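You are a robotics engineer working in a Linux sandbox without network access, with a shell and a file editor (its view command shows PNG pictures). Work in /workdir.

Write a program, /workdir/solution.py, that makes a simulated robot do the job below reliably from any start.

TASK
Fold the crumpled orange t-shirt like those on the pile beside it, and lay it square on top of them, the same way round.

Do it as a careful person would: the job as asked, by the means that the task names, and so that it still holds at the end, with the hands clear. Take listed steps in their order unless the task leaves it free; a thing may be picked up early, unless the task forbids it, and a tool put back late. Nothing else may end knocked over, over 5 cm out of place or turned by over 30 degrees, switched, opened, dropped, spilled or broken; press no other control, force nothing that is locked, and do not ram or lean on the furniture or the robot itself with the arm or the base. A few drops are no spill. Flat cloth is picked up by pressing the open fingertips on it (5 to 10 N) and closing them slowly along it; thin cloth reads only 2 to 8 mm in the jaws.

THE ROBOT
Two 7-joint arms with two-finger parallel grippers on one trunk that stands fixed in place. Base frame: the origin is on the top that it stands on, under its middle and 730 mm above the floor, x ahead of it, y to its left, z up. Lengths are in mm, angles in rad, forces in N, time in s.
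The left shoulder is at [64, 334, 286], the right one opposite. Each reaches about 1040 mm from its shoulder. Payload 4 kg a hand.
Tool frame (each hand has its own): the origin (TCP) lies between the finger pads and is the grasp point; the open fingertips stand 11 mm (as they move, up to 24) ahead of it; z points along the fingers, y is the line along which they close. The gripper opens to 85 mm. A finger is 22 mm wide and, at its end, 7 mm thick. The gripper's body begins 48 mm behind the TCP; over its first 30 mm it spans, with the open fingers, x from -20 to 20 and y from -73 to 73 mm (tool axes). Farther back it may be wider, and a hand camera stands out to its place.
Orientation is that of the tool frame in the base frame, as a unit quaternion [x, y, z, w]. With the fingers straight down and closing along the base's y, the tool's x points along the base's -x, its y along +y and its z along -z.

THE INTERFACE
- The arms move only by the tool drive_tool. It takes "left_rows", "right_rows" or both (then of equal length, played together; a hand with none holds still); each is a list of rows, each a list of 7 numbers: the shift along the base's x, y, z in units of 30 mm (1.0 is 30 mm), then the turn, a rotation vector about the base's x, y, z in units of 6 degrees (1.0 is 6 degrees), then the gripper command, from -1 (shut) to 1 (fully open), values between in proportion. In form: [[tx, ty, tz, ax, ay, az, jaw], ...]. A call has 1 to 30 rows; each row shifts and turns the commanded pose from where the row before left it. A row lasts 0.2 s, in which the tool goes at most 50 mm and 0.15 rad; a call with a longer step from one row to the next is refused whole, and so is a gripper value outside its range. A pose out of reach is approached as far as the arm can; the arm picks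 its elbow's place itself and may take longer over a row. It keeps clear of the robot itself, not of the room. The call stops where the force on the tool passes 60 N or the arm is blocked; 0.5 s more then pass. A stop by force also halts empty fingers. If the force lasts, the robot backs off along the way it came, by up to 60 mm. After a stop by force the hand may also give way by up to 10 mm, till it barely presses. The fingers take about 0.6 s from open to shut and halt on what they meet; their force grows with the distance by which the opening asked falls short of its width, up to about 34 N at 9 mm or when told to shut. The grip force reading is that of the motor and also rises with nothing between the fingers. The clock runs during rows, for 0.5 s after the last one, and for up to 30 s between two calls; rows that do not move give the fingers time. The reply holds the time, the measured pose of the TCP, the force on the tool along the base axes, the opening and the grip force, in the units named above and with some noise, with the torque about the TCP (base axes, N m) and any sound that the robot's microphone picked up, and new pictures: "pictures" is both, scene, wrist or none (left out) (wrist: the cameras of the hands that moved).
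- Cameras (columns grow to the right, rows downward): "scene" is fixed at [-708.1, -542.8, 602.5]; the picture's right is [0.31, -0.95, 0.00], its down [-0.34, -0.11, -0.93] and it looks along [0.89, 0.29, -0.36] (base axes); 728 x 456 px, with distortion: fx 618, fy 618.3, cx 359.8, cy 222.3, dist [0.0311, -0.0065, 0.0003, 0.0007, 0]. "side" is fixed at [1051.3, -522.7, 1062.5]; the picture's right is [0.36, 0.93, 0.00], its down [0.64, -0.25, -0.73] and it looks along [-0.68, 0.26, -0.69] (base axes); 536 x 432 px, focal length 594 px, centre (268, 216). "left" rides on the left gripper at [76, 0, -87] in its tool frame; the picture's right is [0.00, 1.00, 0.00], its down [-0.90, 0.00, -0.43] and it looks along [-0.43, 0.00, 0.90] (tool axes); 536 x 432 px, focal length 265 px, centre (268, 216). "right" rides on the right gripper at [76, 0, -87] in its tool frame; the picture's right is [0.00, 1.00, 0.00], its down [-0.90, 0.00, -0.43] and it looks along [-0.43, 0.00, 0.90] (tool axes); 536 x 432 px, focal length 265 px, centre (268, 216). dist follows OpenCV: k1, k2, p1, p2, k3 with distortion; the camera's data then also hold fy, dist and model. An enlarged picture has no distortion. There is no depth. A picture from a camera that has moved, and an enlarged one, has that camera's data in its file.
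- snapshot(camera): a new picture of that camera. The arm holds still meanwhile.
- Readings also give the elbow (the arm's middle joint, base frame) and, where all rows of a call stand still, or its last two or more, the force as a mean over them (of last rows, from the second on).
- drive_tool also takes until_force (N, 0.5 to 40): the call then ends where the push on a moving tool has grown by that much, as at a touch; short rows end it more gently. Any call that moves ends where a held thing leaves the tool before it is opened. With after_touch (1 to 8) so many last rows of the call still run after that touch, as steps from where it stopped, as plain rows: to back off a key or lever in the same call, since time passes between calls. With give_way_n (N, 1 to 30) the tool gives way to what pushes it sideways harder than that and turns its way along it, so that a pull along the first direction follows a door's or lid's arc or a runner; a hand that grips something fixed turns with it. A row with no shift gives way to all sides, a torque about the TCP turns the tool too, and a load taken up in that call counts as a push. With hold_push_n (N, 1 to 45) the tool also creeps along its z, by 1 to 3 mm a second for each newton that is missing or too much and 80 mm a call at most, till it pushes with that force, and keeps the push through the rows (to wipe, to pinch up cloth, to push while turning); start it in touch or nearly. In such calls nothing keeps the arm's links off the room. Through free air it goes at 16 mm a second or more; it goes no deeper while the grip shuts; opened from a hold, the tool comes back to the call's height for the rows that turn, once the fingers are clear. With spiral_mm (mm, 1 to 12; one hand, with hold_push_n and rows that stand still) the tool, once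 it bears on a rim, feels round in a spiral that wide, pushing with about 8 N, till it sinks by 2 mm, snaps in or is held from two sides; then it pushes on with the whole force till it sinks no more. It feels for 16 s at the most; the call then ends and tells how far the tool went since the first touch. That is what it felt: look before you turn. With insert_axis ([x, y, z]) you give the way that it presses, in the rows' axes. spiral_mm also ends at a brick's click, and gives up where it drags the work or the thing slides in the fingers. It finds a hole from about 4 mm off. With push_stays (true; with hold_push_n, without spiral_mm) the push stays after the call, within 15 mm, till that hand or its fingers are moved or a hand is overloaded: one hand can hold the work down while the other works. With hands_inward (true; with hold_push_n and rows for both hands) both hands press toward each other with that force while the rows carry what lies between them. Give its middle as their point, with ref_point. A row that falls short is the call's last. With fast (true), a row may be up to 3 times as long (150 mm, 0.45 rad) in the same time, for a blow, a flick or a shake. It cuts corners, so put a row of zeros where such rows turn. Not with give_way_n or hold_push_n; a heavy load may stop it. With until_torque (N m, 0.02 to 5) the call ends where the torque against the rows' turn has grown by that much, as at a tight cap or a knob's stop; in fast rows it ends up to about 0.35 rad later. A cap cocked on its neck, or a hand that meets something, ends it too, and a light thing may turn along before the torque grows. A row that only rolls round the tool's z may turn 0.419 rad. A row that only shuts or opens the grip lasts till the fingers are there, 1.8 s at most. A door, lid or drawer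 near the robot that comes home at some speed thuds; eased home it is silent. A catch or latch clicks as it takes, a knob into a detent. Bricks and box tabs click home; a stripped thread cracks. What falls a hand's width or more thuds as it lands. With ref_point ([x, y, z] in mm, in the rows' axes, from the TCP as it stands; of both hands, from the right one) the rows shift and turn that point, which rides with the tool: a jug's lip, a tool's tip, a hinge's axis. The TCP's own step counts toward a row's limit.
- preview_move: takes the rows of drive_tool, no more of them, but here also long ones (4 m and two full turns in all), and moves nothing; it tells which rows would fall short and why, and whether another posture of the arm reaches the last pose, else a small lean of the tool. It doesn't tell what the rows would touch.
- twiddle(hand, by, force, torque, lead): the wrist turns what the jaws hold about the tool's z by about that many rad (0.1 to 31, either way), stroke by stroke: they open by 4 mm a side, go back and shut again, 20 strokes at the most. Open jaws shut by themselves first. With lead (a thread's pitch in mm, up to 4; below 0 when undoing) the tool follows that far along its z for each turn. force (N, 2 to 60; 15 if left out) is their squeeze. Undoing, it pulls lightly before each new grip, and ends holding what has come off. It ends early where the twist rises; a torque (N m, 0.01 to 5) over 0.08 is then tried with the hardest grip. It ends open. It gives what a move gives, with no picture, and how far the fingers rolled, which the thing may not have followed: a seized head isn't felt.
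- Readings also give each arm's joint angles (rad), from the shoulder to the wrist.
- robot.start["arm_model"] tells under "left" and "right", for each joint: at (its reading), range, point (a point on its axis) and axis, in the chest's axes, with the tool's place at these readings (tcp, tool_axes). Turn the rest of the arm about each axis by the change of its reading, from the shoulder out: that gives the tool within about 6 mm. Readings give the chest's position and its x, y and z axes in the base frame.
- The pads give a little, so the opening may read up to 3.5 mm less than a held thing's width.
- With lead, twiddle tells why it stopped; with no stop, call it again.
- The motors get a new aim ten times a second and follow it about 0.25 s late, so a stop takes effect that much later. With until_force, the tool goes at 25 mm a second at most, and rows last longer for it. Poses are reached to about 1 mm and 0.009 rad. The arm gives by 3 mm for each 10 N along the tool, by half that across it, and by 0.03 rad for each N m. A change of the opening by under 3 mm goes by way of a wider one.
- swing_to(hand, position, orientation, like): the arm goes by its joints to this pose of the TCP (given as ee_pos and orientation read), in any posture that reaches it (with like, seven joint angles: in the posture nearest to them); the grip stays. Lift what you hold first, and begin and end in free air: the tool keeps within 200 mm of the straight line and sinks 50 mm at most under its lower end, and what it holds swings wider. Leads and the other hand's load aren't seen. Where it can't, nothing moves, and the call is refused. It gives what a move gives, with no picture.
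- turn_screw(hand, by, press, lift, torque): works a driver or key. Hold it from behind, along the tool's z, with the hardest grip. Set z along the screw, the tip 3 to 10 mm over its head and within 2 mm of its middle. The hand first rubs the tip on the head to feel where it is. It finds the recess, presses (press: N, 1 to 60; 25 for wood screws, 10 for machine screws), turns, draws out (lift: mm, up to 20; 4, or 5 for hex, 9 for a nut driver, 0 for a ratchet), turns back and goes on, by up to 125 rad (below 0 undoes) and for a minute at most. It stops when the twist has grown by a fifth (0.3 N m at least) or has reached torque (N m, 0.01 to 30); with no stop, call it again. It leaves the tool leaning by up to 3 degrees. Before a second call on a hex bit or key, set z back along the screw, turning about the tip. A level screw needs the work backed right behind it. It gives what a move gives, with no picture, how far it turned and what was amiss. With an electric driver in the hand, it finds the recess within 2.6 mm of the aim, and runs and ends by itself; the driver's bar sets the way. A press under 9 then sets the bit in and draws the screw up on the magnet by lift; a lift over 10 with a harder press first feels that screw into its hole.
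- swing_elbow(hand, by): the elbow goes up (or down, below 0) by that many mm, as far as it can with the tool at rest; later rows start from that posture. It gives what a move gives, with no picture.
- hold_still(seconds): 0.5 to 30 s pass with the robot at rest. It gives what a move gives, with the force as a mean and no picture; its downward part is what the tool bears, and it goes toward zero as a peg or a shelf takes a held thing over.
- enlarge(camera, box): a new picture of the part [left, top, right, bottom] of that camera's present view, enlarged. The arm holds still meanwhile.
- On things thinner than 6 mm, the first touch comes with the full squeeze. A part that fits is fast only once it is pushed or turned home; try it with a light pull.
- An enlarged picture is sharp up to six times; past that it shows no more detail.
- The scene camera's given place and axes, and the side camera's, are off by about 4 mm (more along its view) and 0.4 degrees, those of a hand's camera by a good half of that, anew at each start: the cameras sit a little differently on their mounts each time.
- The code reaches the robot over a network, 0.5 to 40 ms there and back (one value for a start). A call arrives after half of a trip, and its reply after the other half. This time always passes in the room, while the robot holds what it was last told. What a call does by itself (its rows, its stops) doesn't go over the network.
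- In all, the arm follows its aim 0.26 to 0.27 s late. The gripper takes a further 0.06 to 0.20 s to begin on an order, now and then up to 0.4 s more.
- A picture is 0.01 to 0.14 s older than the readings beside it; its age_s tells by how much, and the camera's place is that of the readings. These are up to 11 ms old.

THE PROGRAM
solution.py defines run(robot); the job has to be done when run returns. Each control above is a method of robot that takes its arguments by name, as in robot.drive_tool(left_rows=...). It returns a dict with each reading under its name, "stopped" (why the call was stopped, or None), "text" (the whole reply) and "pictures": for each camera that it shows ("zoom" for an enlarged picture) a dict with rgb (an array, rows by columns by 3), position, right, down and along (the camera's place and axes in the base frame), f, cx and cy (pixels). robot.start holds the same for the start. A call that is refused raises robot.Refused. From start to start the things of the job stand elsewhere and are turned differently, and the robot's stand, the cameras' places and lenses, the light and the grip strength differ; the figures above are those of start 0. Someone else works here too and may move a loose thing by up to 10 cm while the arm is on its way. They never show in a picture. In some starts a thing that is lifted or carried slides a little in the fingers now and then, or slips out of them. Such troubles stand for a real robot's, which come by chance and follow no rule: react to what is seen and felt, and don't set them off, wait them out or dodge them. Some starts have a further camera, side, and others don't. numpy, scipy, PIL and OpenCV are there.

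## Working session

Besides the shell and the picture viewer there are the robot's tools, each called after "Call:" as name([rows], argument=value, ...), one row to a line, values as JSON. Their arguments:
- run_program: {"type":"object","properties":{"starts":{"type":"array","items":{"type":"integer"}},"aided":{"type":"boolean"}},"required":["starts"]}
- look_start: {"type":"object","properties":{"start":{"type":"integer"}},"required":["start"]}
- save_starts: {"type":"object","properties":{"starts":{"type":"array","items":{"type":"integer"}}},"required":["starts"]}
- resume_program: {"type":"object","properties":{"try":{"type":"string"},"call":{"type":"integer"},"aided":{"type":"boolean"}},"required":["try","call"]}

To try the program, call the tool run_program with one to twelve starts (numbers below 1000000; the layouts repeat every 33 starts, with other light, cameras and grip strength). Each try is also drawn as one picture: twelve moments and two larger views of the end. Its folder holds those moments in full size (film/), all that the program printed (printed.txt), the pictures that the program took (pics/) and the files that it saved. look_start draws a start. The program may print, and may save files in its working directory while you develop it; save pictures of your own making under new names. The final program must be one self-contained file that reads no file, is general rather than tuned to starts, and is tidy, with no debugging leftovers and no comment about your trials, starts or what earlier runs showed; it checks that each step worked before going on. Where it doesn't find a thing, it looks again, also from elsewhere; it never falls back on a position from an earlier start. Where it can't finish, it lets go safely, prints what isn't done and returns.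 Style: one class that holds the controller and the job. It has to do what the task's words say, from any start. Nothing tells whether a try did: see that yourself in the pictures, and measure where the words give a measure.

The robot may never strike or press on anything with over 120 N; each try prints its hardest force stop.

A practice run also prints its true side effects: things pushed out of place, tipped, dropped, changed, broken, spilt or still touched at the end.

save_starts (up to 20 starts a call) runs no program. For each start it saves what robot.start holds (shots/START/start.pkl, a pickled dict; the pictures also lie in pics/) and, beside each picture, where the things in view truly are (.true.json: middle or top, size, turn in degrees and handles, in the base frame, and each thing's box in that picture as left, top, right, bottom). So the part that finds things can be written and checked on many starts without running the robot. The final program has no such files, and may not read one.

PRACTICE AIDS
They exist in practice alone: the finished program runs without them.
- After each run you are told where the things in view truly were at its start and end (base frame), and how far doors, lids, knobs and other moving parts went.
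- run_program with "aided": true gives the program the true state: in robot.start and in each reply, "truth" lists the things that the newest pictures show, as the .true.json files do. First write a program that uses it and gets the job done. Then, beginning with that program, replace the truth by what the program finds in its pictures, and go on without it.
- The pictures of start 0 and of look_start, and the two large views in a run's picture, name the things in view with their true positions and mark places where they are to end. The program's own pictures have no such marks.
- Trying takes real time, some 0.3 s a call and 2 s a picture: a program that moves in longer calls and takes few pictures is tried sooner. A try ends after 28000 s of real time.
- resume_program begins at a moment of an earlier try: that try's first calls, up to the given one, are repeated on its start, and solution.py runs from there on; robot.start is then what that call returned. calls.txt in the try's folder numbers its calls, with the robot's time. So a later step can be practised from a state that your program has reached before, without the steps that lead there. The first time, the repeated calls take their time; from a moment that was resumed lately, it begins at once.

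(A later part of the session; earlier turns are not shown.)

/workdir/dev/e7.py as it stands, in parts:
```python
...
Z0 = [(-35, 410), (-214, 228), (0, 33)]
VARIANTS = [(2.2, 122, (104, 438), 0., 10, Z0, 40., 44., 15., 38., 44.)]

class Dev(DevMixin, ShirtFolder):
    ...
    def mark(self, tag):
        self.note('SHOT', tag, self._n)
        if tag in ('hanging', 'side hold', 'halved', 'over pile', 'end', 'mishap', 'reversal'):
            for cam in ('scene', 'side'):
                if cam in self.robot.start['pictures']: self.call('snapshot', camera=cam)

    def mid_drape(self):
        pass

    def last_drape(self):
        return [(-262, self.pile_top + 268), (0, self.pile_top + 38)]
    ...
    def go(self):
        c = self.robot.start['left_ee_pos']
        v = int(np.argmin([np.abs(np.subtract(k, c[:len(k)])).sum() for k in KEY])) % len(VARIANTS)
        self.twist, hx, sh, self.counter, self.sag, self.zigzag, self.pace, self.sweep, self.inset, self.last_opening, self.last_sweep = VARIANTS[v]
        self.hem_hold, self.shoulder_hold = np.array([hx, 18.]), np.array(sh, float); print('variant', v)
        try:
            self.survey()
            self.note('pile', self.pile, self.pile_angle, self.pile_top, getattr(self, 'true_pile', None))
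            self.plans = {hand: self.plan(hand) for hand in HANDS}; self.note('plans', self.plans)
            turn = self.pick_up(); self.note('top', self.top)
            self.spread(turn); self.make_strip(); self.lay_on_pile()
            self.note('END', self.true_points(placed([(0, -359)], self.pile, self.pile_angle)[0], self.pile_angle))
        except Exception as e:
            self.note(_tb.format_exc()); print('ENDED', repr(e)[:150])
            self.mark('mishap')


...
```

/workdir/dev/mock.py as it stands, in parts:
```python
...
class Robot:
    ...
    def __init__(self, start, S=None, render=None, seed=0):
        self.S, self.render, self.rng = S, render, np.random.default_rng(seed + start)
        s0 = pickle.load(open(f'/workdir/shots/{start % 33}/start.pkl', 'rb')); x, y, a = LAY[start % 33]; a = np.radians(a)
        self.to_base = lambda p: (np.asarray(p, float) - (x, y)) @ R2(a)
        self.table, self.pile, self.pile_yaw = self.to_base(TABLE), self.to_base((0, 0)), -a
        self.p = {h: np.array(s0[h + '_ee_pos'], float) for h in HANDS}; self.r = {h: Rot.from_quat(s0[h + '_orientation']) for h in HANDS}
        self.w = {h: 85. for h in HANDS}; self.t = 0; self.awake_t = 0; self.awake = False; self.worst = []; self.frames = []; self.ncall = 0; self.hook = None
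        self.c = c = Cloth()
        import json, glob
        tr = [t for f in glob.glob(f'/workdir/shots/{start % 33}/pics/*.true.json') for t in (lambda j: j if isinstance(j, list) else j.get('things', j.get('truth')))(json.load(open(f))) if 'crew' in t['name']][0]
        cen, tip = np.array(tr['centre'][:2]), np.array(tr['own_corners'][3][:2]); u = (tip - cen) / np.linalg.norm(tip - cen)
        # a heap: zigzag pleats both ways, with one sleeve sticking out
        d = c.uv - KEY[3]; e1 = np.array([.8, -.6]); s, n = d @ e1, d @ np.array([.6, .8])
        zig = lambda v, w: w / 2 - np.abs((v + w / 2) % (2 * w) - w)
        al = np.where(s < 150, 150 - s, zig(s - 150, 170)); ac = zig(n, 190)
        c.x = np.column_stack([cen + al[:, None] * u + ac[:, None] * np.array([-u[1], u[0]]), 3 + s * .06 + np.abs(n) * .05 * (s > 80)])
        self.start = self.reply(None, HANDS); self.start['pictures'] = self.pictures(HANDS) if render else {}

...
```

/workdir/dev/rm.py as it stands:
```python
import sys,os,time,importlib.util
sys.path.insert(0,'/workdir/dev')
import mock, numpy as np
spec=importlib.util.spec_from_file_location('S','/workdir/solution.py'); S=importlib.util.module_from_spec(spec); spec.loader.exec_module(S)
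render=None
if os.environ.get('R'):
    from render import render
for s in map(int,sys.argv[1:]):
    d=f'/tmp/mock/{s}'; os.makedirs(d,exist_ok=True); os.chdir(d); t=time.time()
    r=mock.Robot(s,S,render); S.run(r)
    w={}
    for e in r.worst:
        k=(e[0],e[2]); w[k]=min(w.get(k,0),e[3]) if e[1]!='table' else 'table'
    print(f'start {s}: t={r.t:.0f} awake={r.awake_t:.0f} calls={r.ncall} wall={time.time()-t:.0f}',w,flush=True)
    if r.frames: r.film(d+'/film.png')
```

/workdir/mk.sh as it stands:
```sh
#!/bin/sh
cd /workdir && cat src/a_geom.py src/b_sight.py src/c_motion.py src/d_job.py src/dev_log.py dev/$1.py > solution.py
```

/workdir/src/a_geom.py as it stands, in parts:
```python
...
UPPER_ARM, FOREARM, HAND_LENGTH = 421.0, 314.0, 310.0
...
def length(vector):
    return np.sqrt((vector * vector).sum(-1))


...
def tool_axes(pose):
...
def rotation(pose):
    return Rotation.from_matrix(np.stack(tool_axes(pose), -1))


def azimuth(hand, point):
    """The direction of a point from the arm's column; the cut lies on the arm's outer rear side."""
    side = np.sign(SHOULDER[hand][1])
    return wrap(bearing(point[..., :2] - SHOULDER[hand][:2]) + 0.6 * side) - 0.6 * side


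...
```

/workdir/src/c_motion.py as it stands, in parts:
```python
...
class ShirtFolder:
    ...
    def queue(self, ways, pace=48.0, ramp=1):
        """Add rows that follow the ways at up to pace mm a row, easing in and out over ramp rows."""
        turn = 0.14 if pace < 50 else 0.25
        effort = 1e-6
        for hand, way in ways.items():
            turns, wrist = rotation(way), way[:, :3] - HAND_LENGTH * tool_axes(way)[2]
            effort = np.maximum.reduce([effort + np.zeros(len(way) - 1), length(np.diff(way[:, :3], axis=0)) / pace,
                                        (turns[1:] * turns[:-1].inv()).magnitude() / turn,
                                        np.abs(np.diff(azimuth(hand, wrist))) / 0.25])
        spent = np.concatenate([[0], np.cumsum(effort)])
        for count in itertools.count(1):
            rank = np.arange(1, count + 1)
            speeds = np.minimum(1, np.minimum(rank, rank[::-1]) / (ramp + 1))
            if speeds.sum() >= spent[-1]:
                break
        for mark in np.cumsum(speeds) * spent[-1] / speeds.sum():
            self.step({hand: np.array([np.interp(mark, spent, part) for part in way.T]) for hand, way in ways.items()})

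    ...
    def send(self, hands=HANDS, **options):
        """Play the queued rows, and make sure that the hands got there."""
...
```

```bash
cd /workdir && ./mk.sh e7 && R=1 python3 dev/rm.py 4; cut -c1-260 /tmp/mock/4/log.txt | tail -50; cat dev/render.py
```

```text
variant 0
ENDED Mishap('the fingers closed on nothing')
start 4: t=29 awake=0 calls=8 wall=3 {(1, 23): -24, (2, 23): -23}
     ! 
     TRUTH {'centre': [356.0, -114.0, 26.0], 'own_corners': [[369.0, -76.0, 32.0], [419.0, -136.0, 38.0], [285.0, -164.0, 45.0], [495.0, -114.0, 3.0]], 'neck': [345.0, -168.0, 24.0], 'corners': [[258.0, -203.0, 0.0], [493.0, -208.0, 0.0], [497.0, -20.0, 0.0], 
#2 [0 t=16.2] swing_to n=0 {}
     l [294. 217. 500.] [-0.45        0.45022355 -0.21748277] err [0. 0. 0.] 0.0 F[0, 0, 0] w85.0 g0.0 q[0 0 0 0 0 0 0]
     r [ 294. -217.  500.] [0.45       0.45022355 0.21748277] err [-168.4  126.6  197.8] 155.0 F[0, 0, 0] w85.0 g0.0 q[0 0 0 0 0 0 0]
     ! 
     TRUTH {'centre': [356.0, -114.0, 26.0], 'own_corners': [[369.0, -76.0, 32.0], [419.0, -136.0, 38.0], [285.0, -164.0, 45.0], [495.0, -114.0, 3.0]], 'neck': [345.0, -168.0, 24.0], 'corners': [[258.0, -203.0, 0.0], [493.0, -208.0, 0.0], [497.0, -20.0, 0.0], 
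#3 [0 t=16.9] drive_tool n=1 {'pictures': 'wrist'}
     l [294. 217. 500.] [-0.45        0.45022355 -0.21748277] err [-0. -0.  0.] 0.0 F[0, 0, 0] w85.0 g0.0 q[0 0 0 0 0 0 0]
     r [ 294. -217.  500.] [0.45       0.45022355 0.21748277] err [-0.  0.  0.] 0.0 F[0, 0, 0] w85.0 g0.0 q[0 0 0 0 0 0 0]
     ! 
     TRUTH {'centre': [356.0, -114.0, 26.0], 'own_corners': [[369.0, -76.0, 32.0], [419.0, -136.0, 38.0], [285.0, -164.0, 45.0], [495.0, -114.0, 3.0]], 'neck': [345.0, -168.0, 24.0], 'corners': [[258.0, -203.0, 0.0], [493.0, -208.0, 0.0], [497.0, -20.0, 0.0], 
#4 [0 t=18.4] drive_tool n=5 {'pictures': 'wrist', 'fast': True}
     l [330. 460. 500.] [0.45       0.54026826 0.26097932] err [0.1 0.  0. ] 0.0 F[0, 0, 0] w85.0 g0.0 q[0 0 0 0 0 0 0]
     r [ 330. -460.  500.] [-0.45        0.54026826 -0.26097932] err [ 0.1 -0.   0. ] 0.0 F[0, 0, 0] w85.0 g0.0 q[0 0 0 0 0 0 0]
     ! 
     TRUTH {'centre': [356.0, -114.0, 26.0], 'own_corners': [[369.0, -76.0, 32.0], [419.0, -136.0, 38.0], [285.0, -164.0, 45.0], [495.0, -114.0, 3.0]], 'neck': [345.0, -168.0, 24.0], 'corners': [[258.0, -203.0, 0.0], [493.0, -208.0, 0.0], [497.0, -20.0, 0.0], 
#5 [1 t=19.7] drive_tool n=4 {'pictures': 'wrist', 'fast': True}
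     l [336. 263. 330.] [-0.23845152  0.43240868 -0.10510822] err [ 0. -0.  0.] 0.0 F[0, 0, 0] w85.0 g0.0 q[0 0 0 0 0 0 0]
     r [ 308. -407.  430.] [-0.3         0.28660095 -0.08865606] err [0. 0. 0.] 0.0 F[0, 0, 0] w85.0 g0.0 q[0 0 0 0 0 0 0]
     ! 
     TRUTH {'centre': [356.0, -114.0, 26.0], 'own_corners': [[369.0, -76.0, 32.0], [419.0, -136.0, 38.0], [285.0, -164.0, 45.0], [495.0, -114.0, 3.0]], 'neck': [345.0, -168.0, 24.0], 'corners': [[258.0, -203.0, 0.0], [493.0, -208.0, 0.0], [497.0, -20.0, 0.0], 
#6 [2 t=21.2] drive_tool n=5 {'pictures': 'wrist', 'fast': True}
     l [308. 407. 430.] [0.3        0.28660095 0.08865606] err [ 0. -0.  0.] 0.0 F[0, 0, 0] w85.0 g0.0 q[0 0 0 0 0 0 0]
     r [ 288. -163.  380.] [0.63327548 0.35871158 0.26334578] err [-0.  0.  0.] 0.0 F[0, 0, 0] w85.0 g0.0 q[0 0 0 0 0 0 0]
     ! 
     TRUTH {'centre': [356.0, -114.0, 26.0], 'own_corners': [[369.0, -76.0, 32.0], [419.0, -136.0, 38.0], [285.0, -164.0, 45.0], [495.0, -114.0, 3.0]], 'neck': [345.0, -168.0, 24.0], 'corners': [[258.0, -203.0, 0.0], [493.0, -208.0, 0.0], [497.0, -20.0, 0.0], 
pile [403.52 246.52] -3.141486982854404 61.0 {'name': 'folded', 'centre': [np.float64(403.0), np.float64(247.0), 52], 'yaw': np.float64(90.0)}
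plans {'left': (np.float64(1909.3216314311042), array([341.  , -75.  ,   2.36]), array([ 283.  , -235.  ,    2.68]), array([ 481.  , -145.  ,    1.52])), 'right': (np.float64(2632.7032833007584), array([400.  , -53.  ,  -1.82]), array([ 481. , -142. ,   -1.8])
#7 [3 t=26.1] drive_tool n=22 {'fast': True}
     l [ 269. -191.   20.] [-2.37327607 -0.         -0.        ] err [0. 0. 0.] 0.0 F[0, 0, 0] w0.1 g35.0 q[0 0 0 0 0 0 0]
     r [ 308. -407.  430.] [-0.3         0.28660095 -0.08865606] err [0. 0. 0.] 0.0 F[0, 0, 0] w85.0 g0.0 q[0 0 0 0 0 0 0]
     ! 
     TRUTH {'centre': [356.0, -114.0, 26.0], 'own_corners': [[369.0, -76.0, 32.0], [419.0, -136.0, 38.0], [285.0, -164.0, 45.0], [495.0, -114.0, 3.0]], 'neck': [345.0, -168.0, 24.0], 'corners': [[258.0, -203.0, 0.0], [493.0, -208.0, 0.0], [497.0, -20.0, 0.0], 
#8 [3 t=29.4] drive_tool n=14 {'fast': True}
     l [ 269. -191.   20.] [-2.37327607 -0.         -0.        ] err [0. 0. 0.] 0.0 F[0, 0, 0] w0.1 g35.0 q[0 0 0 0 0 0 0]
     r [ 308. -407.  430.] [-0.3         0.28660095 -0.08865606] err [0. 0. 0.] 0.0 F[0, 0, 0] w85.0 g0.0 q[0 0 0 0 0 0 0]
     ! 
     TRUTH {'centre': [356.0, -114.0, 26.0], 'own_corners': [[369.0, -76.0, 32.0], [419.0, -136.0, 38.0], [285.0, -164.0, 45.0], [495.0, -114.0, 3.0]], 'neck': [345.0, -168.0, 24.0], 'corners': [[258.0, -203.0, 0.0], [493.0, -208.0, 0.0], [497.0, -20.0, 0.0], 
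Traceback (most recent call last):
  File "/workdir/solution.py", line 950, in go
    turn = self.pick_up(); self.note('top', self.top)
  File "/workdir/solution.py", line 764, in pick_up
    self.pinch({top: pinch_pose(top, hold, first)}, 40.0, {OTHER[top]: self.aside(OTHER[top])})
    ~~~~~~~~~~^^^^^^^^^^^^^^^^^^^^^^^^^^^^^^^^^^^^^^^^^^^^^^^^^^^^^^^^^^^^^^^^^^^^^^^^^^^^^^^^^
  File "/workdir/solution.py", line 565, in pinch
    raise Mishap("the fingers closed on nothing")
S.Mishap: the fingers closed on nothing

SHOT mishap 8
"""Flat-shaded wrist pictures for the mock."""
import numpy as np, cv2
from mock import R2
def render(robot, hand, box=None):
    M = robot.r[hand].as_matrix(); pos = robot.p[hand] + M @ [76, 0, -87]
    right, down, along = M @ [0, 1, 0], M @ [-.903, 0, -.43], M @ [-.43, 0, .903]
    f, cx, cy = 265., 268., 216.
    if box is not None:
        k = 536 / (box[2] - box[0]); f, cx, cy = f * k, (cx - box[0]) * k, (cy - box[1]) * k
    A = np.array([right, down, along])
    def px(P):
        s = (np.asarray(P, float) - pos) @ A.T
        return (np.clip(s[..., :2] / np.maximum(s[..., 2:], 1) * f + [cx, cy], -3000, 3000) * 8).astype(np.int32), s[..., 2]
    v, u = np.mgrid[0:432, 0:536]; ray = along + ((u - cx) / f)[..., None] * right + ((v - cy) / f)[..., None] * down
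    P = pos + ray * (-pos[2] / np.minimum(ray[..., 2], -1e-3))[..., None]; T = robot.table; on = ray[..., 2] < -1e-3
    for a, b in zip(T, np.roll(T, -1, 0)): on &= (b - a)[0] * (P[..., 1] - a[1]) - (b - a)[1] * (P[..., 0] - a[0]) < 0
    im = np.where(on[..., None], np.uint8([170, 142, 108]), np.uint8([88, 77, 64])); im = np.ascontiguousarray(im)
    def poly(Q, col):
        q, d = px(Q)
        if d.min() > 5: cv2.fillConvexPoly(im, cv2.convexHull(q), col, 8, 3)
    W = lambda q, z: np.column_stack([robot.pile + np.array(q, float) @ R2(robot.pile_yaw).T, np.full(len(q), z)])
    c4 = [(122, 107), (122, -107), (-122, -107), (-122, 107)]
    poly(np.vstack([W(c4, 0), W(c4, 58)]), (170, 88, 40)); poly(W(c4, 60), (200, 104, 46))
    ring = np.array([(np.cos(a), np.sin(a)) for a in np.linspace(0, 6.28, 20)])
    for r, col in ((31, (225, 220, 210)), (23, (200, 104, 46)), (11, (225, 220, 210))): poly(W(ring * r + (22, 0), 61), col)
    poly(W([(68, 72), (68, -72), (86, -72), (86, 72)], 61), (225, 205, 190))
    c = robot.c; x = c.x; Tr = c.tri; n = np.cross(x[Tr[:, 1]] - x[Tr[:, 0]], x[Tr[:, 2]] - x[Tr[:, 0]]); front = ((pos - x[Tr[:, 0]]) * n).sum(1) > 0
    q, d = px(x); m = c.uv[Tr].mean(1); white = (np.hypot(m[:, 0], m[:, 1] + 123) < 24) | ((abs(m[:, 0]) < 62) & (abs(m[:, 1] + 173) < 8))
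    for i in np.lexsort((x[Tr, 2].mean(1), c.air[Tr].mean(1))):
        if d[Tr[i]].min() > 5: cv2.fillConvexPoly(im, q[Tr[i]], (225, 220, 210) if white[i] and front[i] else (200, 106, 56) if front[i] else (180, 96, 50), 8, 3)
    S = robot.S; pic = dict(rgb=im, position=pos, right=right, down=down, along=along, f=f, cx=cx, cy=cy)
    o = S.OTHER[hand]; g = S.ShirtFolder.__new__(S.ShirtFolder); g.reply = {o + '_ee_pos': robot.p[o], o + '_orientation': robot.r[o].as_quat()}
    im[S.hidden(pic, S.arm_shape(o, g.measured(o))[0], S.ARM_RADII - 5)] = (150, 148, 146)
    for a, b, r in S.TRUNK: im[S.hidden(pic, S.blend(a, b, np.linspace(0, 1, 25)), [r - 5] * 25)] = (40, 40, 44)
    if box is None: im[S.own_fingers(pic)] = 35
    return pic
```

```bash
cd /workdir && sed -i 's/al = np.where(s < 150, 150 - s, zig(s - 150, 170)); ac = zig(n, 190)/al = np.where(s < 150, 150 - s, zig(s - 150, 130)); ac = zig(n, 130)/' dev/mock.py && R=1 python3 dev/rm.py 4 2; grep -v "TRUTH\|^     ! $" /tmp/mock/4/log.txt | cut -c1-260 | tail -70
```

```text
variant 0
start 4: t=72 awake=47 calls=19 wall=7 {(1, 23): -24, (2, 23): -23, (11, 5): -14}
variant 0
start 2: t=73 awake=48 calls=19 wall=6 {(1, 23): -16, (2, 23): -15}
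#3 [0 t=16.9] drive_tool n=1 {'pictures': 'wrist'}
     l [294. 217. 500.] [-0.45        0.45022355 -0.21748277] err [-0. -0.  0.] 0.0 F[0, 0, 0] w85.0 g0.0 q[0 0 0 0 0 0 0]
     r [ 294. -217.  500.] [0.45       0.45022355 0.21748277] err [-0.  0.  0.] 0.0 F[0, 0, 0] w85.0 g0.0 q[0 0 0 0 0 0 0]
#4 [0 t=18.4] drive_tool n=5 {'pictures': 'wrist', 'fast': True}
     l [330. 460. 500.] [0.45       0.54026826 0.26097932] err [0.1 0.  0. ] 0.0 F[0, 0, 0] w85.0 g0.0 q[0 0 0 0 0 0 0]
     r [ 330. -460.  500.] [-0.45        0.54026826 -0.26097932] err [ 0.1 -0.   0. ] 0.0 F[0, 0, 0] w85.0 g0.0 q[0 0 0 0 0 0 0]
#5 [1 t=19.7] drive_tool n=4 {'pictures': 'wrist', 'fast': True}
     l [336. 263. 330.] [-0.23845152  0.43240868 -0.10510822] err [ 0. -0.  0.] 0.0 F[0, 0, 0] w85.0 g0.0 q[0 0 0 0 0 0 0]
     r [ 308. -407.  430.] [-0.3         0.28660095 -0.08865606] err [0. 0. 0.] 0.0 F[0, 0, 0] w85.0 g0.0 q[0 0 0 0 0 0 0]
#6 [2 t=21.2] drive_tool n=5 {'pictures': 'wrist', 'fast': True}
     l [308. 407. 430.] [0.3        0.28660095 0.08865606] err [ 0. -0.  0.] 0.0 F[0, 0, 0] w85.0 g0.0 q[0 0 0 0 0 0 0]
     r [ 298. -161.  380.] [0.61917667 0.36238867 0.25826237] err [-0. -0.  0.] 0.0 F[0, 0, 0] w85.0 g0.0 q[0 0 0 0 0 0 0]
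pile [403.52 246.52] -3.141486982854404 61.0 {'name': 'folded', 'centre': [np.float64(403.0), np.float64(247.0), 52], 'yaw': np.float64(90.0)}
plans {'left': (np.float64(1909.3216314311042), array([341.  , -75.  ,   2.36]), array([ 283.  , -235.  ,    2.68]), array([ 481.  , -145.  ,    1.52])), 'right': (np.float64(2632.7032833007584), array([400.  , -53.  ,  -1.82]), array([ 481. , -142. ,   -1.8])
#7 [3 t=25.3] drive_tool n=18 {'fast': True}
     l [ 476. -109.   20.] [-0.25730005  0.          0.        ] err [-0. -0.  0.] 0.0 F[0, 0, 0] w3.0 g35.0 q[0 0 0 0 0 0 0]
     r [ 308. -407.  430.] [-0.3         0.28660095 -0.08865606] err [0. 0. 0.] 0.0 F[0, 0, 0] w85.0 g0.0 q[0 0 0 0 0 0 0]
#8 [4 t=28.0] drive_tool n=11 {'fast': True}
     l [341. -75. 615.] [-1.72477796  0.29799628 -0.42949642] err [0. 0. 0.] 0.0 F[0, 0, 0] w3.0 g35.0 q[0 0 0 0 0 0 0]
     r [ 308. -407.  430.] [-0.3         0.28660095 -0.08865606] err [0. 0. 0.] 0.0 F[0, 0, 0] w85.0 g0.0 q[0 0 0 0 0 0 0]
SHOT hanging 8
top left
#9 [4 t=32.5] drive_tool n=20 {'pictures': 'wrist', 'fast': True}
     l [ 79. 186. 310.] [-1.72477796e+00 -2.11503719e-06  1.62014048e-05] err [0.  0.1 0. ] 0.0 F[0, 0, 0] w3.0 g35.0 q[0 0 0 0 0 0 0]
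     r [ 236. -111.  280.] [0.89479774 0.27842609 0.34713673] err [-0. -0.  0.] 0.0 F[0, 0, 0] w85.0 g0.0 q[0 0 0 0 0 0 0]
SHOT trail 9
tail [300.98 -30.17] [ 3.54 59.99] corner [[298.28 -37.04]] -1.1433422204998913 0.9260653720961677
#10 [4 t=35.6] drive_tool n=13 {'fast': True}
     l [ 79. 186. 310.] [-1.72477796e+00 -2.11503719e-06  1.62014048e-05] err [0.  0.1 0. ] 0.0 F[0, 0, 0] w3.0 g35.0 q[0 0 0 0 0 0 0]
     r [262.  -4.  20.] [ 1.21506513 -0.          0.        ] err [ 0. -0.  0.] 0.0 F[0, 0, 0] w3.0 g35.0 q[0 0 0 0 0 0 0]
SHOT hem held 10
#11 [5 t=38.1] drive_tool n=10 {'fast': True}
     l [245. 214. 400.] [-3.60477796  0.         -0.        ] err [0. 0. 0.] 0.0 F[0, 0, 0] w3.0 g35.0 q[0 0 0 0 0 0 0]
     r [665.   4. 400.] [2.67840735 0.37968703 0.20986806] err [0.1 0.  0. ] 0.0 F[0, 0, 0] w3.0 g35.0 q[0 0 0 0 0 0 0]
SHOT diagonal 11
#12 [5 t=44.9] drive_tool n=29 {'pictures': 'wrist', 'fast': True}
     l [237. 109. 380.] [-0.89624605  0.27792304 -0.34753962] err [ 0.1 -0.   0. ] 0.0 F[0, 0, 0] w85.0 g0.0 q[0 0 0 0 0 0 0]
     r [ 493. -340.   33.] [ 2.67840735 -0.         -0.        ] err [-0.  -0.1 -0. ] 0.0 F[0, 0, 0] w3.0 g35.0 q[0 0 0 0 0 0 0]
SHOT diagonal down 12
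chest [ 454.49 -420.79] 1.9784164437252212 0.9137250947766007 print 334 hand [67.52 58.9 ] abcdn [[120.0, 243.0], [78.0, 58.0], [267.0, 358.0], [-192.0, 431.0], [-2.0, 464.0]]
#13 [5 t=48.2] drive_tool n=14 {'fast': True}
     l [376.  23.  20.] [-1.16317621  0.          0.        ] err [0.1 0.  0. ] 0.0 F[0, 0, 0] w3.0 g35.0 q[0 0 0 0 0 0 0]
     r [ 493. -340.   33.] [ 2.67840735 -0.         -0.        ] err [-0.  -0.1 -0. ] 0.0 F[0, 0, 0] w3.0 g35.0 q[0 0 0 0 0 0 0]
#14 [6 t=50.3] drive_tool n=8 {'fast': True}
     l [457.  62. 410.] [-1.62318531e+00  1.15168849e-03 -7.78610928e-04] err [0.  0.1 0. ] 0.0 F[0, 0, 0] w3.0 g35.0 q[0 0 0 0 0 0 0]
     r [ 435. -348.  410.] [ 1.51840735e+00  3.63609212e-06 -1.75151726e-07] err [-0. -0.  0.] 0.0 F[0, 0, 0] w3.0 g35.0 q[0 0 0 0 0 0 0]
SHOT side hold 14
#15 [6 t=57.3] drive_tool n=30 {'pictures': 'wrist', 'fast': True}
     l [271. 107. 380.] [-0.81358179  0.3056704  -0.32340471] err [ 0. -0.  0.] 0.0 F[0, 0, 0] w85.0 g0.0 q[0 0 0 0 0 0 0]
     r [ 224. -287.  380.] [0.25610903 0.25250468 0.06612075] err [0. 0. 0.] 0.0 F[0, 0, 0] w85.0 g0.0 q[0 0 0 0 0 0 0]
SHOT strip 15
strip [[119.8  122.58 128.24 118.14 114.48]
 [ 33.41  70.18  67.28  70.02  68.95]] [153.21 192.76 195.52 188.16 183.43] ends [np.float64(222.20396411152922), np.float64(247.30057693961982)] print 475 abcdn [[-2.0, 72.0], [116.0, 6.0], [-2.0, 323.0], [122.0, 359.0], [-7.0, 467.0]]
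short 0 11.684364692553288 span 163.75268240509328
#16 [6 t=60.8] drive_tool n=15 {'fast': True}
     l [ 490. -126.   20.] [-0.05238898  0.         -0.        ] err [ 0.1 -0.  -0. ] 0.0 F[0, 0, 0] w3.0 g35.0 q[0 0 0 0 0 0 0]
     r [ 322. -117.   20.] [-0.05238898 -0.          0.        ] err [-0. -0. -0.] 0.0 F[0, 0, 0] w3.0 g35.0 q[0 0 0 0 0 0 0]
#17 [7 t=62.5] drive_tool n=6 {'pictures': 'wrist', 'fast': True}
     l [ 488. -126.  285.] [-0.05238898  0.03468405 -0.03698182] err [ 0.1 -0.   0. ] 0.0 F[0, 0, 0] w3.0 g35.0 q[0 0 0 0 0 0 0]
     r [ 324. -117.  285.] [-0.05238898  0.          0.        ] err [-0. -0.  0.] 0.0 F[0, 0, 0] w3.0 g35.0 q[0 0 0 0 0 0 0]
SHOT halved 17
#18 [7 t=65.2] drive_tool n=11 {'pictures': 'wrist', 'fast': True}
     l [250. 328. 329.] [ 1.570902 -0.       -0.      ] err [-0.  0.  0.] 0.0 F[0, 0, 0] w3.0 g35.0 q[0 0 0 0 0 0 0]
     r [250. 165. 329.] [1.57090200e+00 2.86778560e-05 7.48415908e-05] err [-0. -0.  0.] 0.0 F[0, 0, 0] w3.0 g35.0 q[0 0 0 0 0 0 0]
SHOT over pile 18
#19 [7 t=71.6] drive_tool n=27 {'pictures': 'wrist', 'fast': True}
     l [336. 263. 330.] [-0.23840205  0.43241387 -0.10508683] err [-0.   0.1  0. ] 0.0 F[0, 0, 0] w85.0 g0.0 q[0 0 0 0 0 0 0]
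     r [ 308. -407.  430.] [-0.3         0.28660095 -0.08865606] err [0. 0. 0.] 0.0 F[0, 0, 0] w16.0 g0.0 q[0 0 0 0 0 0 0]
SHOT end 19
END abcdn [[-36.0, 411.0], [114.0, 451.0], [171.0, 343.0], [-84.0, 351.0], [-63.0, 464.0]]
```

```bash
cd /workdir && (R=1 python3 dev/rm.py 5 8 9 10 12 14 16 20 28 31 32 > /tmp/m1.txt 2>&1 & R=1 python3 dev/rm.py 6 11 0 17 24 27 19 29 3 15 1 23 7 > /tmp/m2.txt 2>&1; wait); cat /tmp/m1.txt /tmp/m2.txt | grep -v variant; for s in 5 8 9 10 12 14 16 20 28 31 32 6 11 0 17 24 27 19 29 3 15 1 23 7; do echo $s $(grep "^top\|^short" /tmp/mock/$s/log.txt); done
```

```text
ENDED Mishap('the shirt does not lie open, chest up')
start 5: t=45 awake=20 calls=12 wall=5 {(1, 23): -10, (2, 23): -10, (11, 5): -14}
start 8: t=74 awake=50 calls=20 wall=8 {(1, 23): -15, (2, 23): -14, (11, 5): -14}
start 9: t=73 awake=49 calls=20 wall=8 {(1, 23): -7, (2, 23): -6, (11, 5): -14}
ENDED Mishap('the shirt does not lie open, chest up')
start 10: t=46 awake=21 calls=12 wall=5 {(1, 23): -6, (2, 23): -5, (11, 5): -14}
start 12: t=71 awake=47 calls=19 wall=7 {(1, 23): -22, (2, 23): -21, (11, 5): -14}
ENDED Mishap('the fingers closed on nothing')
start 14: t=41 awake=16 calls=11 wall=4 {(1, 23): -16, (2, 23): -15}
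start 16: t=74 awake=50 calls=20 wall=7 {(11, 5): -14}
start 20: t=72 awake=47 calls=19 wall=7 {(1, 23): -16, (2, 23): -15, (11, 5): -14, (17, 42): -5, (18, 42): -4}
start 28: t=77 awake=53 calls=21 wall=8 {(1, 23): -13, (2, 23): -13, (12, 5): -14}
ENDED Mishap('the shirt does not lie open, chest up')
start 31: t=46 awake=22 calls=12 wall=5 {(11, 5): -14}
ENDED Mishap('the shirt does not lie open, chest up')
start 32: t=45 awake=20 calls=12 wall=6 {(11, 5): -14}
start 6: t=74 awake=49 calls=19 wall=7 {(1, 23): -28, (2, 23): -28}
ENDED Mishap('the shirt does not lie open, chest up')
start 11: t=45 awake=21 calls=12 wall=5 {(11, 23): -4, (12, 23): -26}
ENDED Mishap('the fingers closed on nothing')
start 0: t=54 awake=29 calls=14 wall=6 {(12, 14): -9}
ENDED Mishap('the shirt does not lie open, chest up')
start 17: t=48 awake=22 calls=12 wall=6 {}
ENDED Mishap('the fingers closed on nothing')
start 24: t=54 awake=30 calls=14 wall=6 {(12, 34): -18, (13, 34): -18, (14, 34): -18}
ENDED Mishap('the shirt does not lie open, chest up')
start 27: t=46 awake=21 calls=12 wall=5 {(12, 14): -3}
start 19: t=74 awake=51 calls=21 wall=7 {(18, 40): -36, (19, 40): -37, (20, 0): -37}
start 29: t=73 awake=51 calls=20 wall=8 {(18, 40): -20, (19, 40): -31, (20, 0): -6}
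ENDED Mishap('the shirt does not lie open, chest up')
start 3: t=44 awake=21 calls=12 wall=5 {}
start 15: t=72 awake=50 calls=20 wall=8 {(17, 40): -26, (18, 40): -27, (19, 0): -56}
ENDED Mishap('the shirt does not lie open, chest up')
start 1: t=43 awake=20 calls=12 wall=5 {}
ENDED Mishap('the pile is not to be seen')
start 23: t=19 awake=0 calls=5 wall=1 {}
ENDED Mishap('the shirt does not lie open, chest up')
start 7: t=49 awake=21 calls=13 wall=7 {}
5 top left
8 top left short 0 14.148442815326845 span 163.88359495299636
9 top left short 0 15.0 span 201.7248830169867
10 top left
12 top left short 0 15.0 span 166.77290262472428
14 top left
16 top left short 0 15.0 span 176.23553254518703
20 top left short 0 -4.867864559675638 span 144.17285982465248
28 top left short 0 15.0 span 214.3386457049835
31 top left
32 top left
6 top left short 0 15.0 span 223.93165518882074
11 top right
0 top left
17 top left
24 top left
27 top left
19 top right short 0 -36.42511206347623 span 176.15032408211732
29 top right short 0 -30.587971532839745 span 184.82292633242767
3 top right
15 top right short 25 -27.745622815011316 span 198.7596526724359
1 top left
23
7 top right
```

View /tmp/mock/4/film.png

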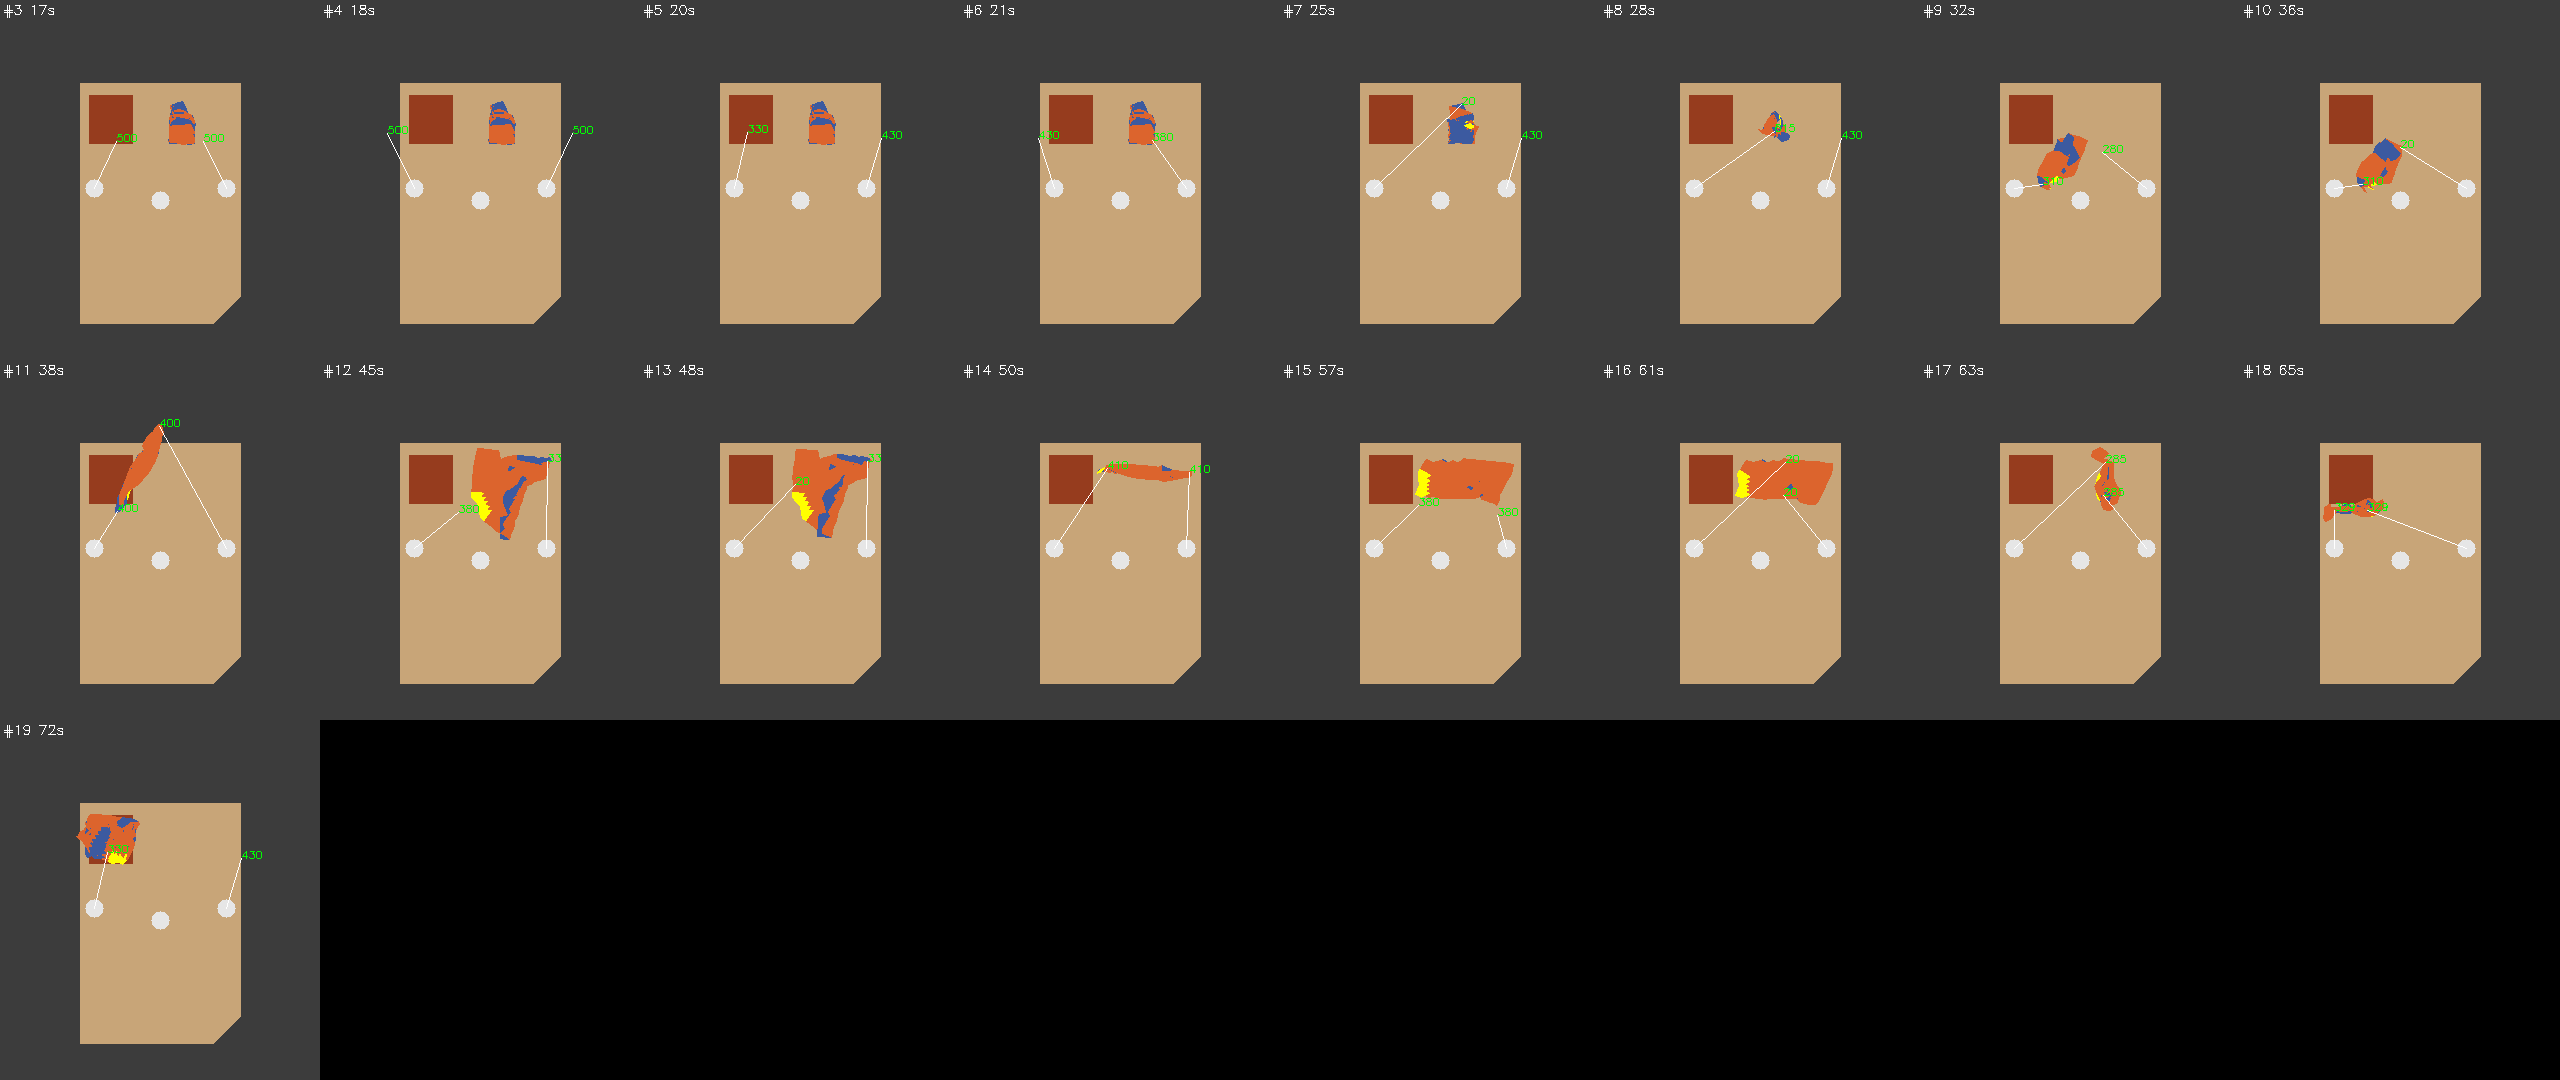

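```bash
cd /workdir && python3 - <<'E'
import re
p='src/c_motion.py'; s=open(p).read()
s=s.replace("""            turns, wrist = rotation(way), way[:, :3] - HAND_LENGTH * tool_axes(way)[2]
            effort = np.maximum.reduce([effort + np.zeros(len(way) - 1), length(np.diff(way[:, :3], axis=0)) / pace,
                                        (turns[1:] * turns[:-1].inv()).magnitude() / turn,
                                        np.abs(np.diff(azimuth(hand, wrist))) / 0.25])
""","""            outward = azimuth(hand, way[:, :3] - HAND_LENGTH * tool_axes(way)[2])
            way[1:, 3] = np.clip(way[:, 3], outward - 2.9, outward + 2.9)[1:]
            turns = rotation(way)
            effort = np.maximum.reduce([effort + np.zeros(len(way) - 1), length(np.diff(way[:, :3], axis=0)) / pace,
                                        (turns[1:] * turns[:-1].inv()).magnitude() / turn, np.abs(np.diff(outward)) / 0.25])
""")
open(p,'w').write(s)
p='dev/e7.py'; s=open(p).read()
s=s.replace("VARIANTS = [(2.2, 122, (104, 438), 0., 10, Z0, 40., 44., 15., 38., 44.)]","""Z1 = [(-35, 410), (-235, 228), (0, 33)]
Z2 = [(-35, 410), (-214, 210), (0, 33)]
VARIANTS = [(2.2, 122, (104, 438), 0., 10, Z0, 40., 44., 15., 38., 44.),
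            (2.2, 122, (104, 438), 0., 10, Z0, 40., 44., 25., 38., 44.),
            (2.2, 122, (104, 438), 0., 0, Z0, 40., 44., 35., 38., 44.),
            (2.2, 122, (104, 438), 0., 25, Z0, 40., 44., 15., 50., 44.),
            (2.2, 122, (104, 438), .6, 10, Z0, 40., 44., 25., 50., 0.),
            (2.2, 122, (104, 438), -.6, 10, Z0, 40., 44., 35., 50., 0.),
            (2.2, 122, (120, 425), 0., 10, Z0, 40., 44., 15., 30., 25.),
            (2.2, 108, (90, 446), 0., 10, Z0, 40., 44., 25., 30., 25.),
            (2.5, 122, (104, 438), 0., 10, Z1, 40., 25., 20., 38., 44.),
            (2.5, 122, (104, 438), 0., 10, Z2, 26., 25., 20., 38., 44.),
            (2.5, 135, (104, 438), 0., 10, Z0, 48., 0., 20., 38., 44.),
            (2.5, 108, (104, 438), 0., 5, Z1, 30., 0., 20., 38., 44.)]""")
s=s.replace("""    def mid_drape(self):
        pass
""","""    def mid_drape(self):
        if self.v in (1, 4, 9):
            self.send(pictures='wrist'); self.mark('reversal')
""").replace("print('variant', v)","print('variant', v); self.v = v")
open(p,'w').write(s)
E
./mk.sh e7; R=1 python3 dev/rm.py 4 8 9 16 28; cat dev/st.py dev/sh.py dev/mos.py
```

```text
variant 0
start 4: t=72 awake=47 calls=19 wall=7 {(1, 23): -24, (2, 23): -23}
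variant 2
ENDED Mishap('no free way for the arms')
start 8: t=60 awake=35 calls=16 wall=7 {(1, 23): -15, (2, 23): -14}
variant 3
start 9: t=73 awake=49 calls=20 wall=8 {(1, 23): -7, (2, 23): -6}
variant 7
start 16: t=74 awake=50 calls=20 wall=8 {}
variant 9
ENDED Mishap('the fingers closed on nothing')
start 28: t=40 awake=16 calls=11 wall=5 {(1, 23): -13, (2, 23): -13}
# st.py RUNGLOB tags cols scale : top views of the wrist pictures taken before each SHOT tag
import sys,glob,re; sys.path.insert(0,'dev')
import numpy as np,cv2
from sh import top,sheet
def stages(run):
    groups={}
    for f in sorted(glob.glob(run+'/pics/*.png')):
        if '/000_' not in f and ('left' in f or 'right' in f): groups.setdefault(f.split('/')[-1][:3],[]).append(f)
    wr=list(groups.values()); k=-1; res={}; new=False; truth=None
    for l in open(run+'/log.txt'):
        if 'TRUTH {' in l: truth=eval(l[l.index('{'):])
        if l.startswith('#') and ("'camera': 'left'" in l or "'camera': 'right'" in l or 'pictures' in l): k+=1; new=True
        if l.startswith('SHOT') and new: res[l[5:].rsplit(' ',1)[0]]=(wr[k],truth); new=False
    return res
if __name__=='__main__':
    tiles=[]
    runs=[r for g in sys.argv[1].split(',') for r in sorted(glob.glob(g))]
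    for run in runs:
        S=stages(run)
        for tag in sys.argv[2].split(','):
            if tag not in S: continue
            f=S[tag][0]
            if tag=='trail': f=f[:1]
            if tag=='diagonal down': f=f[1:]
            a=top(f,x0=-110,x1=-650,y0=400,y1=-370,sc=float(sys.argv[4])); cv2.putText(a,run[9:]+' '+tag,(4,16),0,.55,(0,255,0),1); tiles.append(a)
    sheet(tiles,int(sys.argv[3]))
# top views of the table from the wrist pictures: sh.py out x0 x1 y0 y1 scale cols files
import sys,numpy as np,cv2,json
sys.path.insert(0,'dev')
from mos import load,ortho,proj
def top(files,x0=-50,x1=-680,y0=370,y1=-370,sc=1.5,z=6):
    X,Y=np.meshgrid(np.arange(x0,x1,-sc),np.arange(y0,y1,-sc),indexing='ij'); P=np.dstack([X,Y,0*X+z]); A=0;W=1e-9
    for f in files:
        p=load(f[:-4]); uv,d=proj(p,P)
        ok=(d>1)&(uv[...,0]>0)&(uv[...,0]<535)&(uv[...,1]>0)&((uv[...,1]<252)|((abs(uv[...,0]-268)<85)&(uv[...,1]<370)))
        w=ok*(300/np.linalg.norm(P-p['position'],axis=-1))**30; A=A+ortho(p,P)*w[...,None]; W=W+w*1e9/1e9
    W=np.where(W>1.0001e-9,W-1e-9,1) ; return np.clip(A/W[...,None],0,255).astype(np.uint8)
def top(files,x0=-50,x1=-680,y0=370,y1=-370,sc=1.5,z=6):
    X,Y=np.meshgrid(np.arange(x0,x1,-sc),np.arange(y0,y1,-sc),indexing='ij'); P=np.dstack([X,Y,0*X+z]); A=np.zeros(P.shape,np.uint8); B=np.full(X.shape,1e9)
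    for f in files:
        p=load(f[:-4]); uv,d=proj(p,P)
        ok=(d>1)&(uv[...,0]>0)&(uv[...,0]<535)&(uv[...,1]>0)&((uv[...,1]<252)|((abs(uv[...,0]-268)<85)&(uv[...,1]<370)))
        r=np.where(ok,np.linalg.norm(P-p['position'],axis=-1),2e9); m=r<B; A[m]=ortho(p,P)[m]; B[m]=r[m]
    return A
def sheet(tiles,cols,out='dev/o.png'):
    while len(tiles)%cols: tiles.append(0*tiles[0])
    cv2.imwrite(out,np.vstack([np.hstack(tiles[i:i+cols]) for i in range(0,len(tiles),cols)])[:,:,::-1])
def shots(run):
    """tag -> wrist pictures and truth just before the SHOT note"""
    import glob,re
    pics=sorted(glob.glob(run+'/pics/*.png'))[4 if glob.glob(run+'/pics/000_side.png') else 3:]; groups={}
    for f in pics: groups.setdefault(f.split('/')[-1][:3],[]).append(f)
    wr=[[f for f in g if 'left' in f or 'right' in f] for g in groups.values()]; wr=[w for w in wr if w]
    res=[];cur=None;truth=None;k=0
    for l in open(run+'/log.txt'):
        if 'TRUTH' in l: truth=eval(l[l.index('{'):])
        if l.startswith('#') and ("'camera': 'left'" in l or "'camera': 'right'" in l): k+=1
        if l.startswith('#') and 'pictures' in l: pend=True; cur=l
        if l.startswith('SHOT') and cur: res.append((l[5:].strip(),truth)); cur=None
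    return wr,res
if __name__=='__main__':
    import glob
    tiles=[]
    for run in sorted(glob.glob(sys.argv[1])):
        wr,res=shots(run)
        for i in map(int,sys.argv[2].split(',')):
            if i>=len(wr): continue
            a=top(wr[i],sc=float(sys.argv[4])); cv2.putText(a,run[5:]+' '+str(i),(4,16),0,.55,(0,255,0),1); tiles.append(a)
    sheet(tiles,int(sys.argv[3]))
import sys,json,glob,numpy as np,cv2
sys.path.insert(0,'dev')
from geo import *
def load(f):
    p={k:(np.array(v) if isinstance(v,list) else v) for k,v in json.load(open(f+'.json')).items()}
    p['rgb']=cv2.imread(f+'.png')[:,:,::-1].copy(); return p
if __name__=='__main__':
  X,Y=np.meshgrid(np.arange(1100,-1000,-4.),np.arange(1000,-1000,-4.),indexing='ij')
  P=np.dstack([X,Y,0*X]); out=[]
  for s in sys.argv[1:]:
    st=[];W=[]
    for f in sorted(glob.glob(f'runs/005_start{s}/pics/00[5-9]*.png')):
        p=load(f[:-4]); uv,z=proj(p,P)
        ok=(z>1)&(uv[...,0]>0)&(uv[...,0]<535)&(uv[...,1]>0)&((uv[...,1]<250)|((abs(uv[...,0]-268)<85)&(uv[...,1]<330)))
        st.append(np.where(ok[...,None],ortho(p,P),np.nan))
    a=np.nan_to_num(np.nanmedian(st,0)).astype(np.uint8)
    for v in range(-1000,1100,200):
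        cv2.line(a,(0,(1100-v)//4),(500,(1100-v)//4),(0,160,0) if v else (255,0,0),1); cv2.line(a,((1000-v)//4,0),((1000-v)//4,525),(0,160,0) if v else (255,0,0),1)
    for y in (330,-330): cv2.circle(a,((1000-y)//4,(1100-60)//4),12,(0,0,255),2); cv2.circle(a,((1000-y)//4,(1100-60)//4),180,(0,0,255),1)
    cv2.putText(a,s,(5,25),0,1,(255,255,0),2); out.append(a)
  while len(out)%4: out.append(0*out[0])
  cv2.imwrite('dev/o.png',np.vstack([np.hstack(out[i:i+4]) for i in range(0,len(out),4)])[:,:,::-1])
```

```bash
cd /workdir && grep -v "TRUTH\|^     ! $" /tmp/mock/8/log.txt | cut -c1-220 | tail -26
```

```text
SHOT side hold 14
#15 [6 t=58.9] drive_tool n=30 {'fast': True}
     l [321.  98. 336.] [-0.96547266  0.24832314 -0.26273029] err [ 49.7  -8.2 -43.8] 9.9 F[0, 0, 0] w85.0 g0.0 q[0 0 0 0 0 0 0]
     r [ 279. -300.  336.] [-0.09646807  0.20513191  0.05371574] err [ 54.3 -13.3 -43.8] 20.4 F[0, 0, 0] w85.0 g0.0 q[0 0 0 0 0 0 0]
#16 [6 t=59.8] drive_tool n=2 {'pictures': 'wrist', 'fast': True}
     l [271. 107. 380.] [-0.81358179  0.3056704  -0.32340471] err [ 0. -0.  0.] 0.0 F[0, 0, 0] w85.0 g0.0 q[0 0 0 0 0 0 0]
     r [ 224. -287.  380.] [0.25610903 0.25250468 0.06612075] err [0. 0. 0.] 0.0 F[0, 0, 0] w85.0 g0.0 q[0 0 0 0 0 0 0]
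SHOT strip 16
strip [[114.41 112.59 102.88 110.26 111.98]
 [ 85.31  78.2   67.54  67.52  91.29]] [199.73 190.79 170.42 177.78 203.27] ends [np.float64(222.8585268510445), np.float64(240.97061655096962)] print 572 abcdn [[19.0, 49.0], [109.0, 10.0], [-39.0, 338.0], [52.0, 377.0]
short 0 -51.4925218925275 span 94.4484048083836
Traceback (most recent call last):
  File "/workdir/solution.py", line 966, in go
    self.spread(turn); self.make_strip(); self.lay_on_pile()
                                          ~~~~~~~~~~~~~~~~^^
  File "/workdir/solution.py", line 866, in lay_on_pile
    self.pinch(grips, self.last_opening)
    ~~~~~~~~~~^^^^^^^^^^^^^^^^^^^^^^^^^^
  File "/workdir/solution.py", line 553, in pinch
    self.travel({**(others or {}), **{hand: grip + lift for hand, grip in grips.items()}}, self.pile_top + 60)
    ~~~~~~~~~~~^^^^^^^^^^^^^^^^^^^^^^^^^^^^^^^^^^^^^^^^^^^^^^^^^^^^^^^^^^^^^^^^^^^^^^^^^^^^^^^^^^^^^^^^^^^^^^^
  File "/workdir/solution.py", line 509, in travel
    raise Mishap("no free way for the arms")
S.Mishap: no free way for the arms

SHOT mishap 16
```

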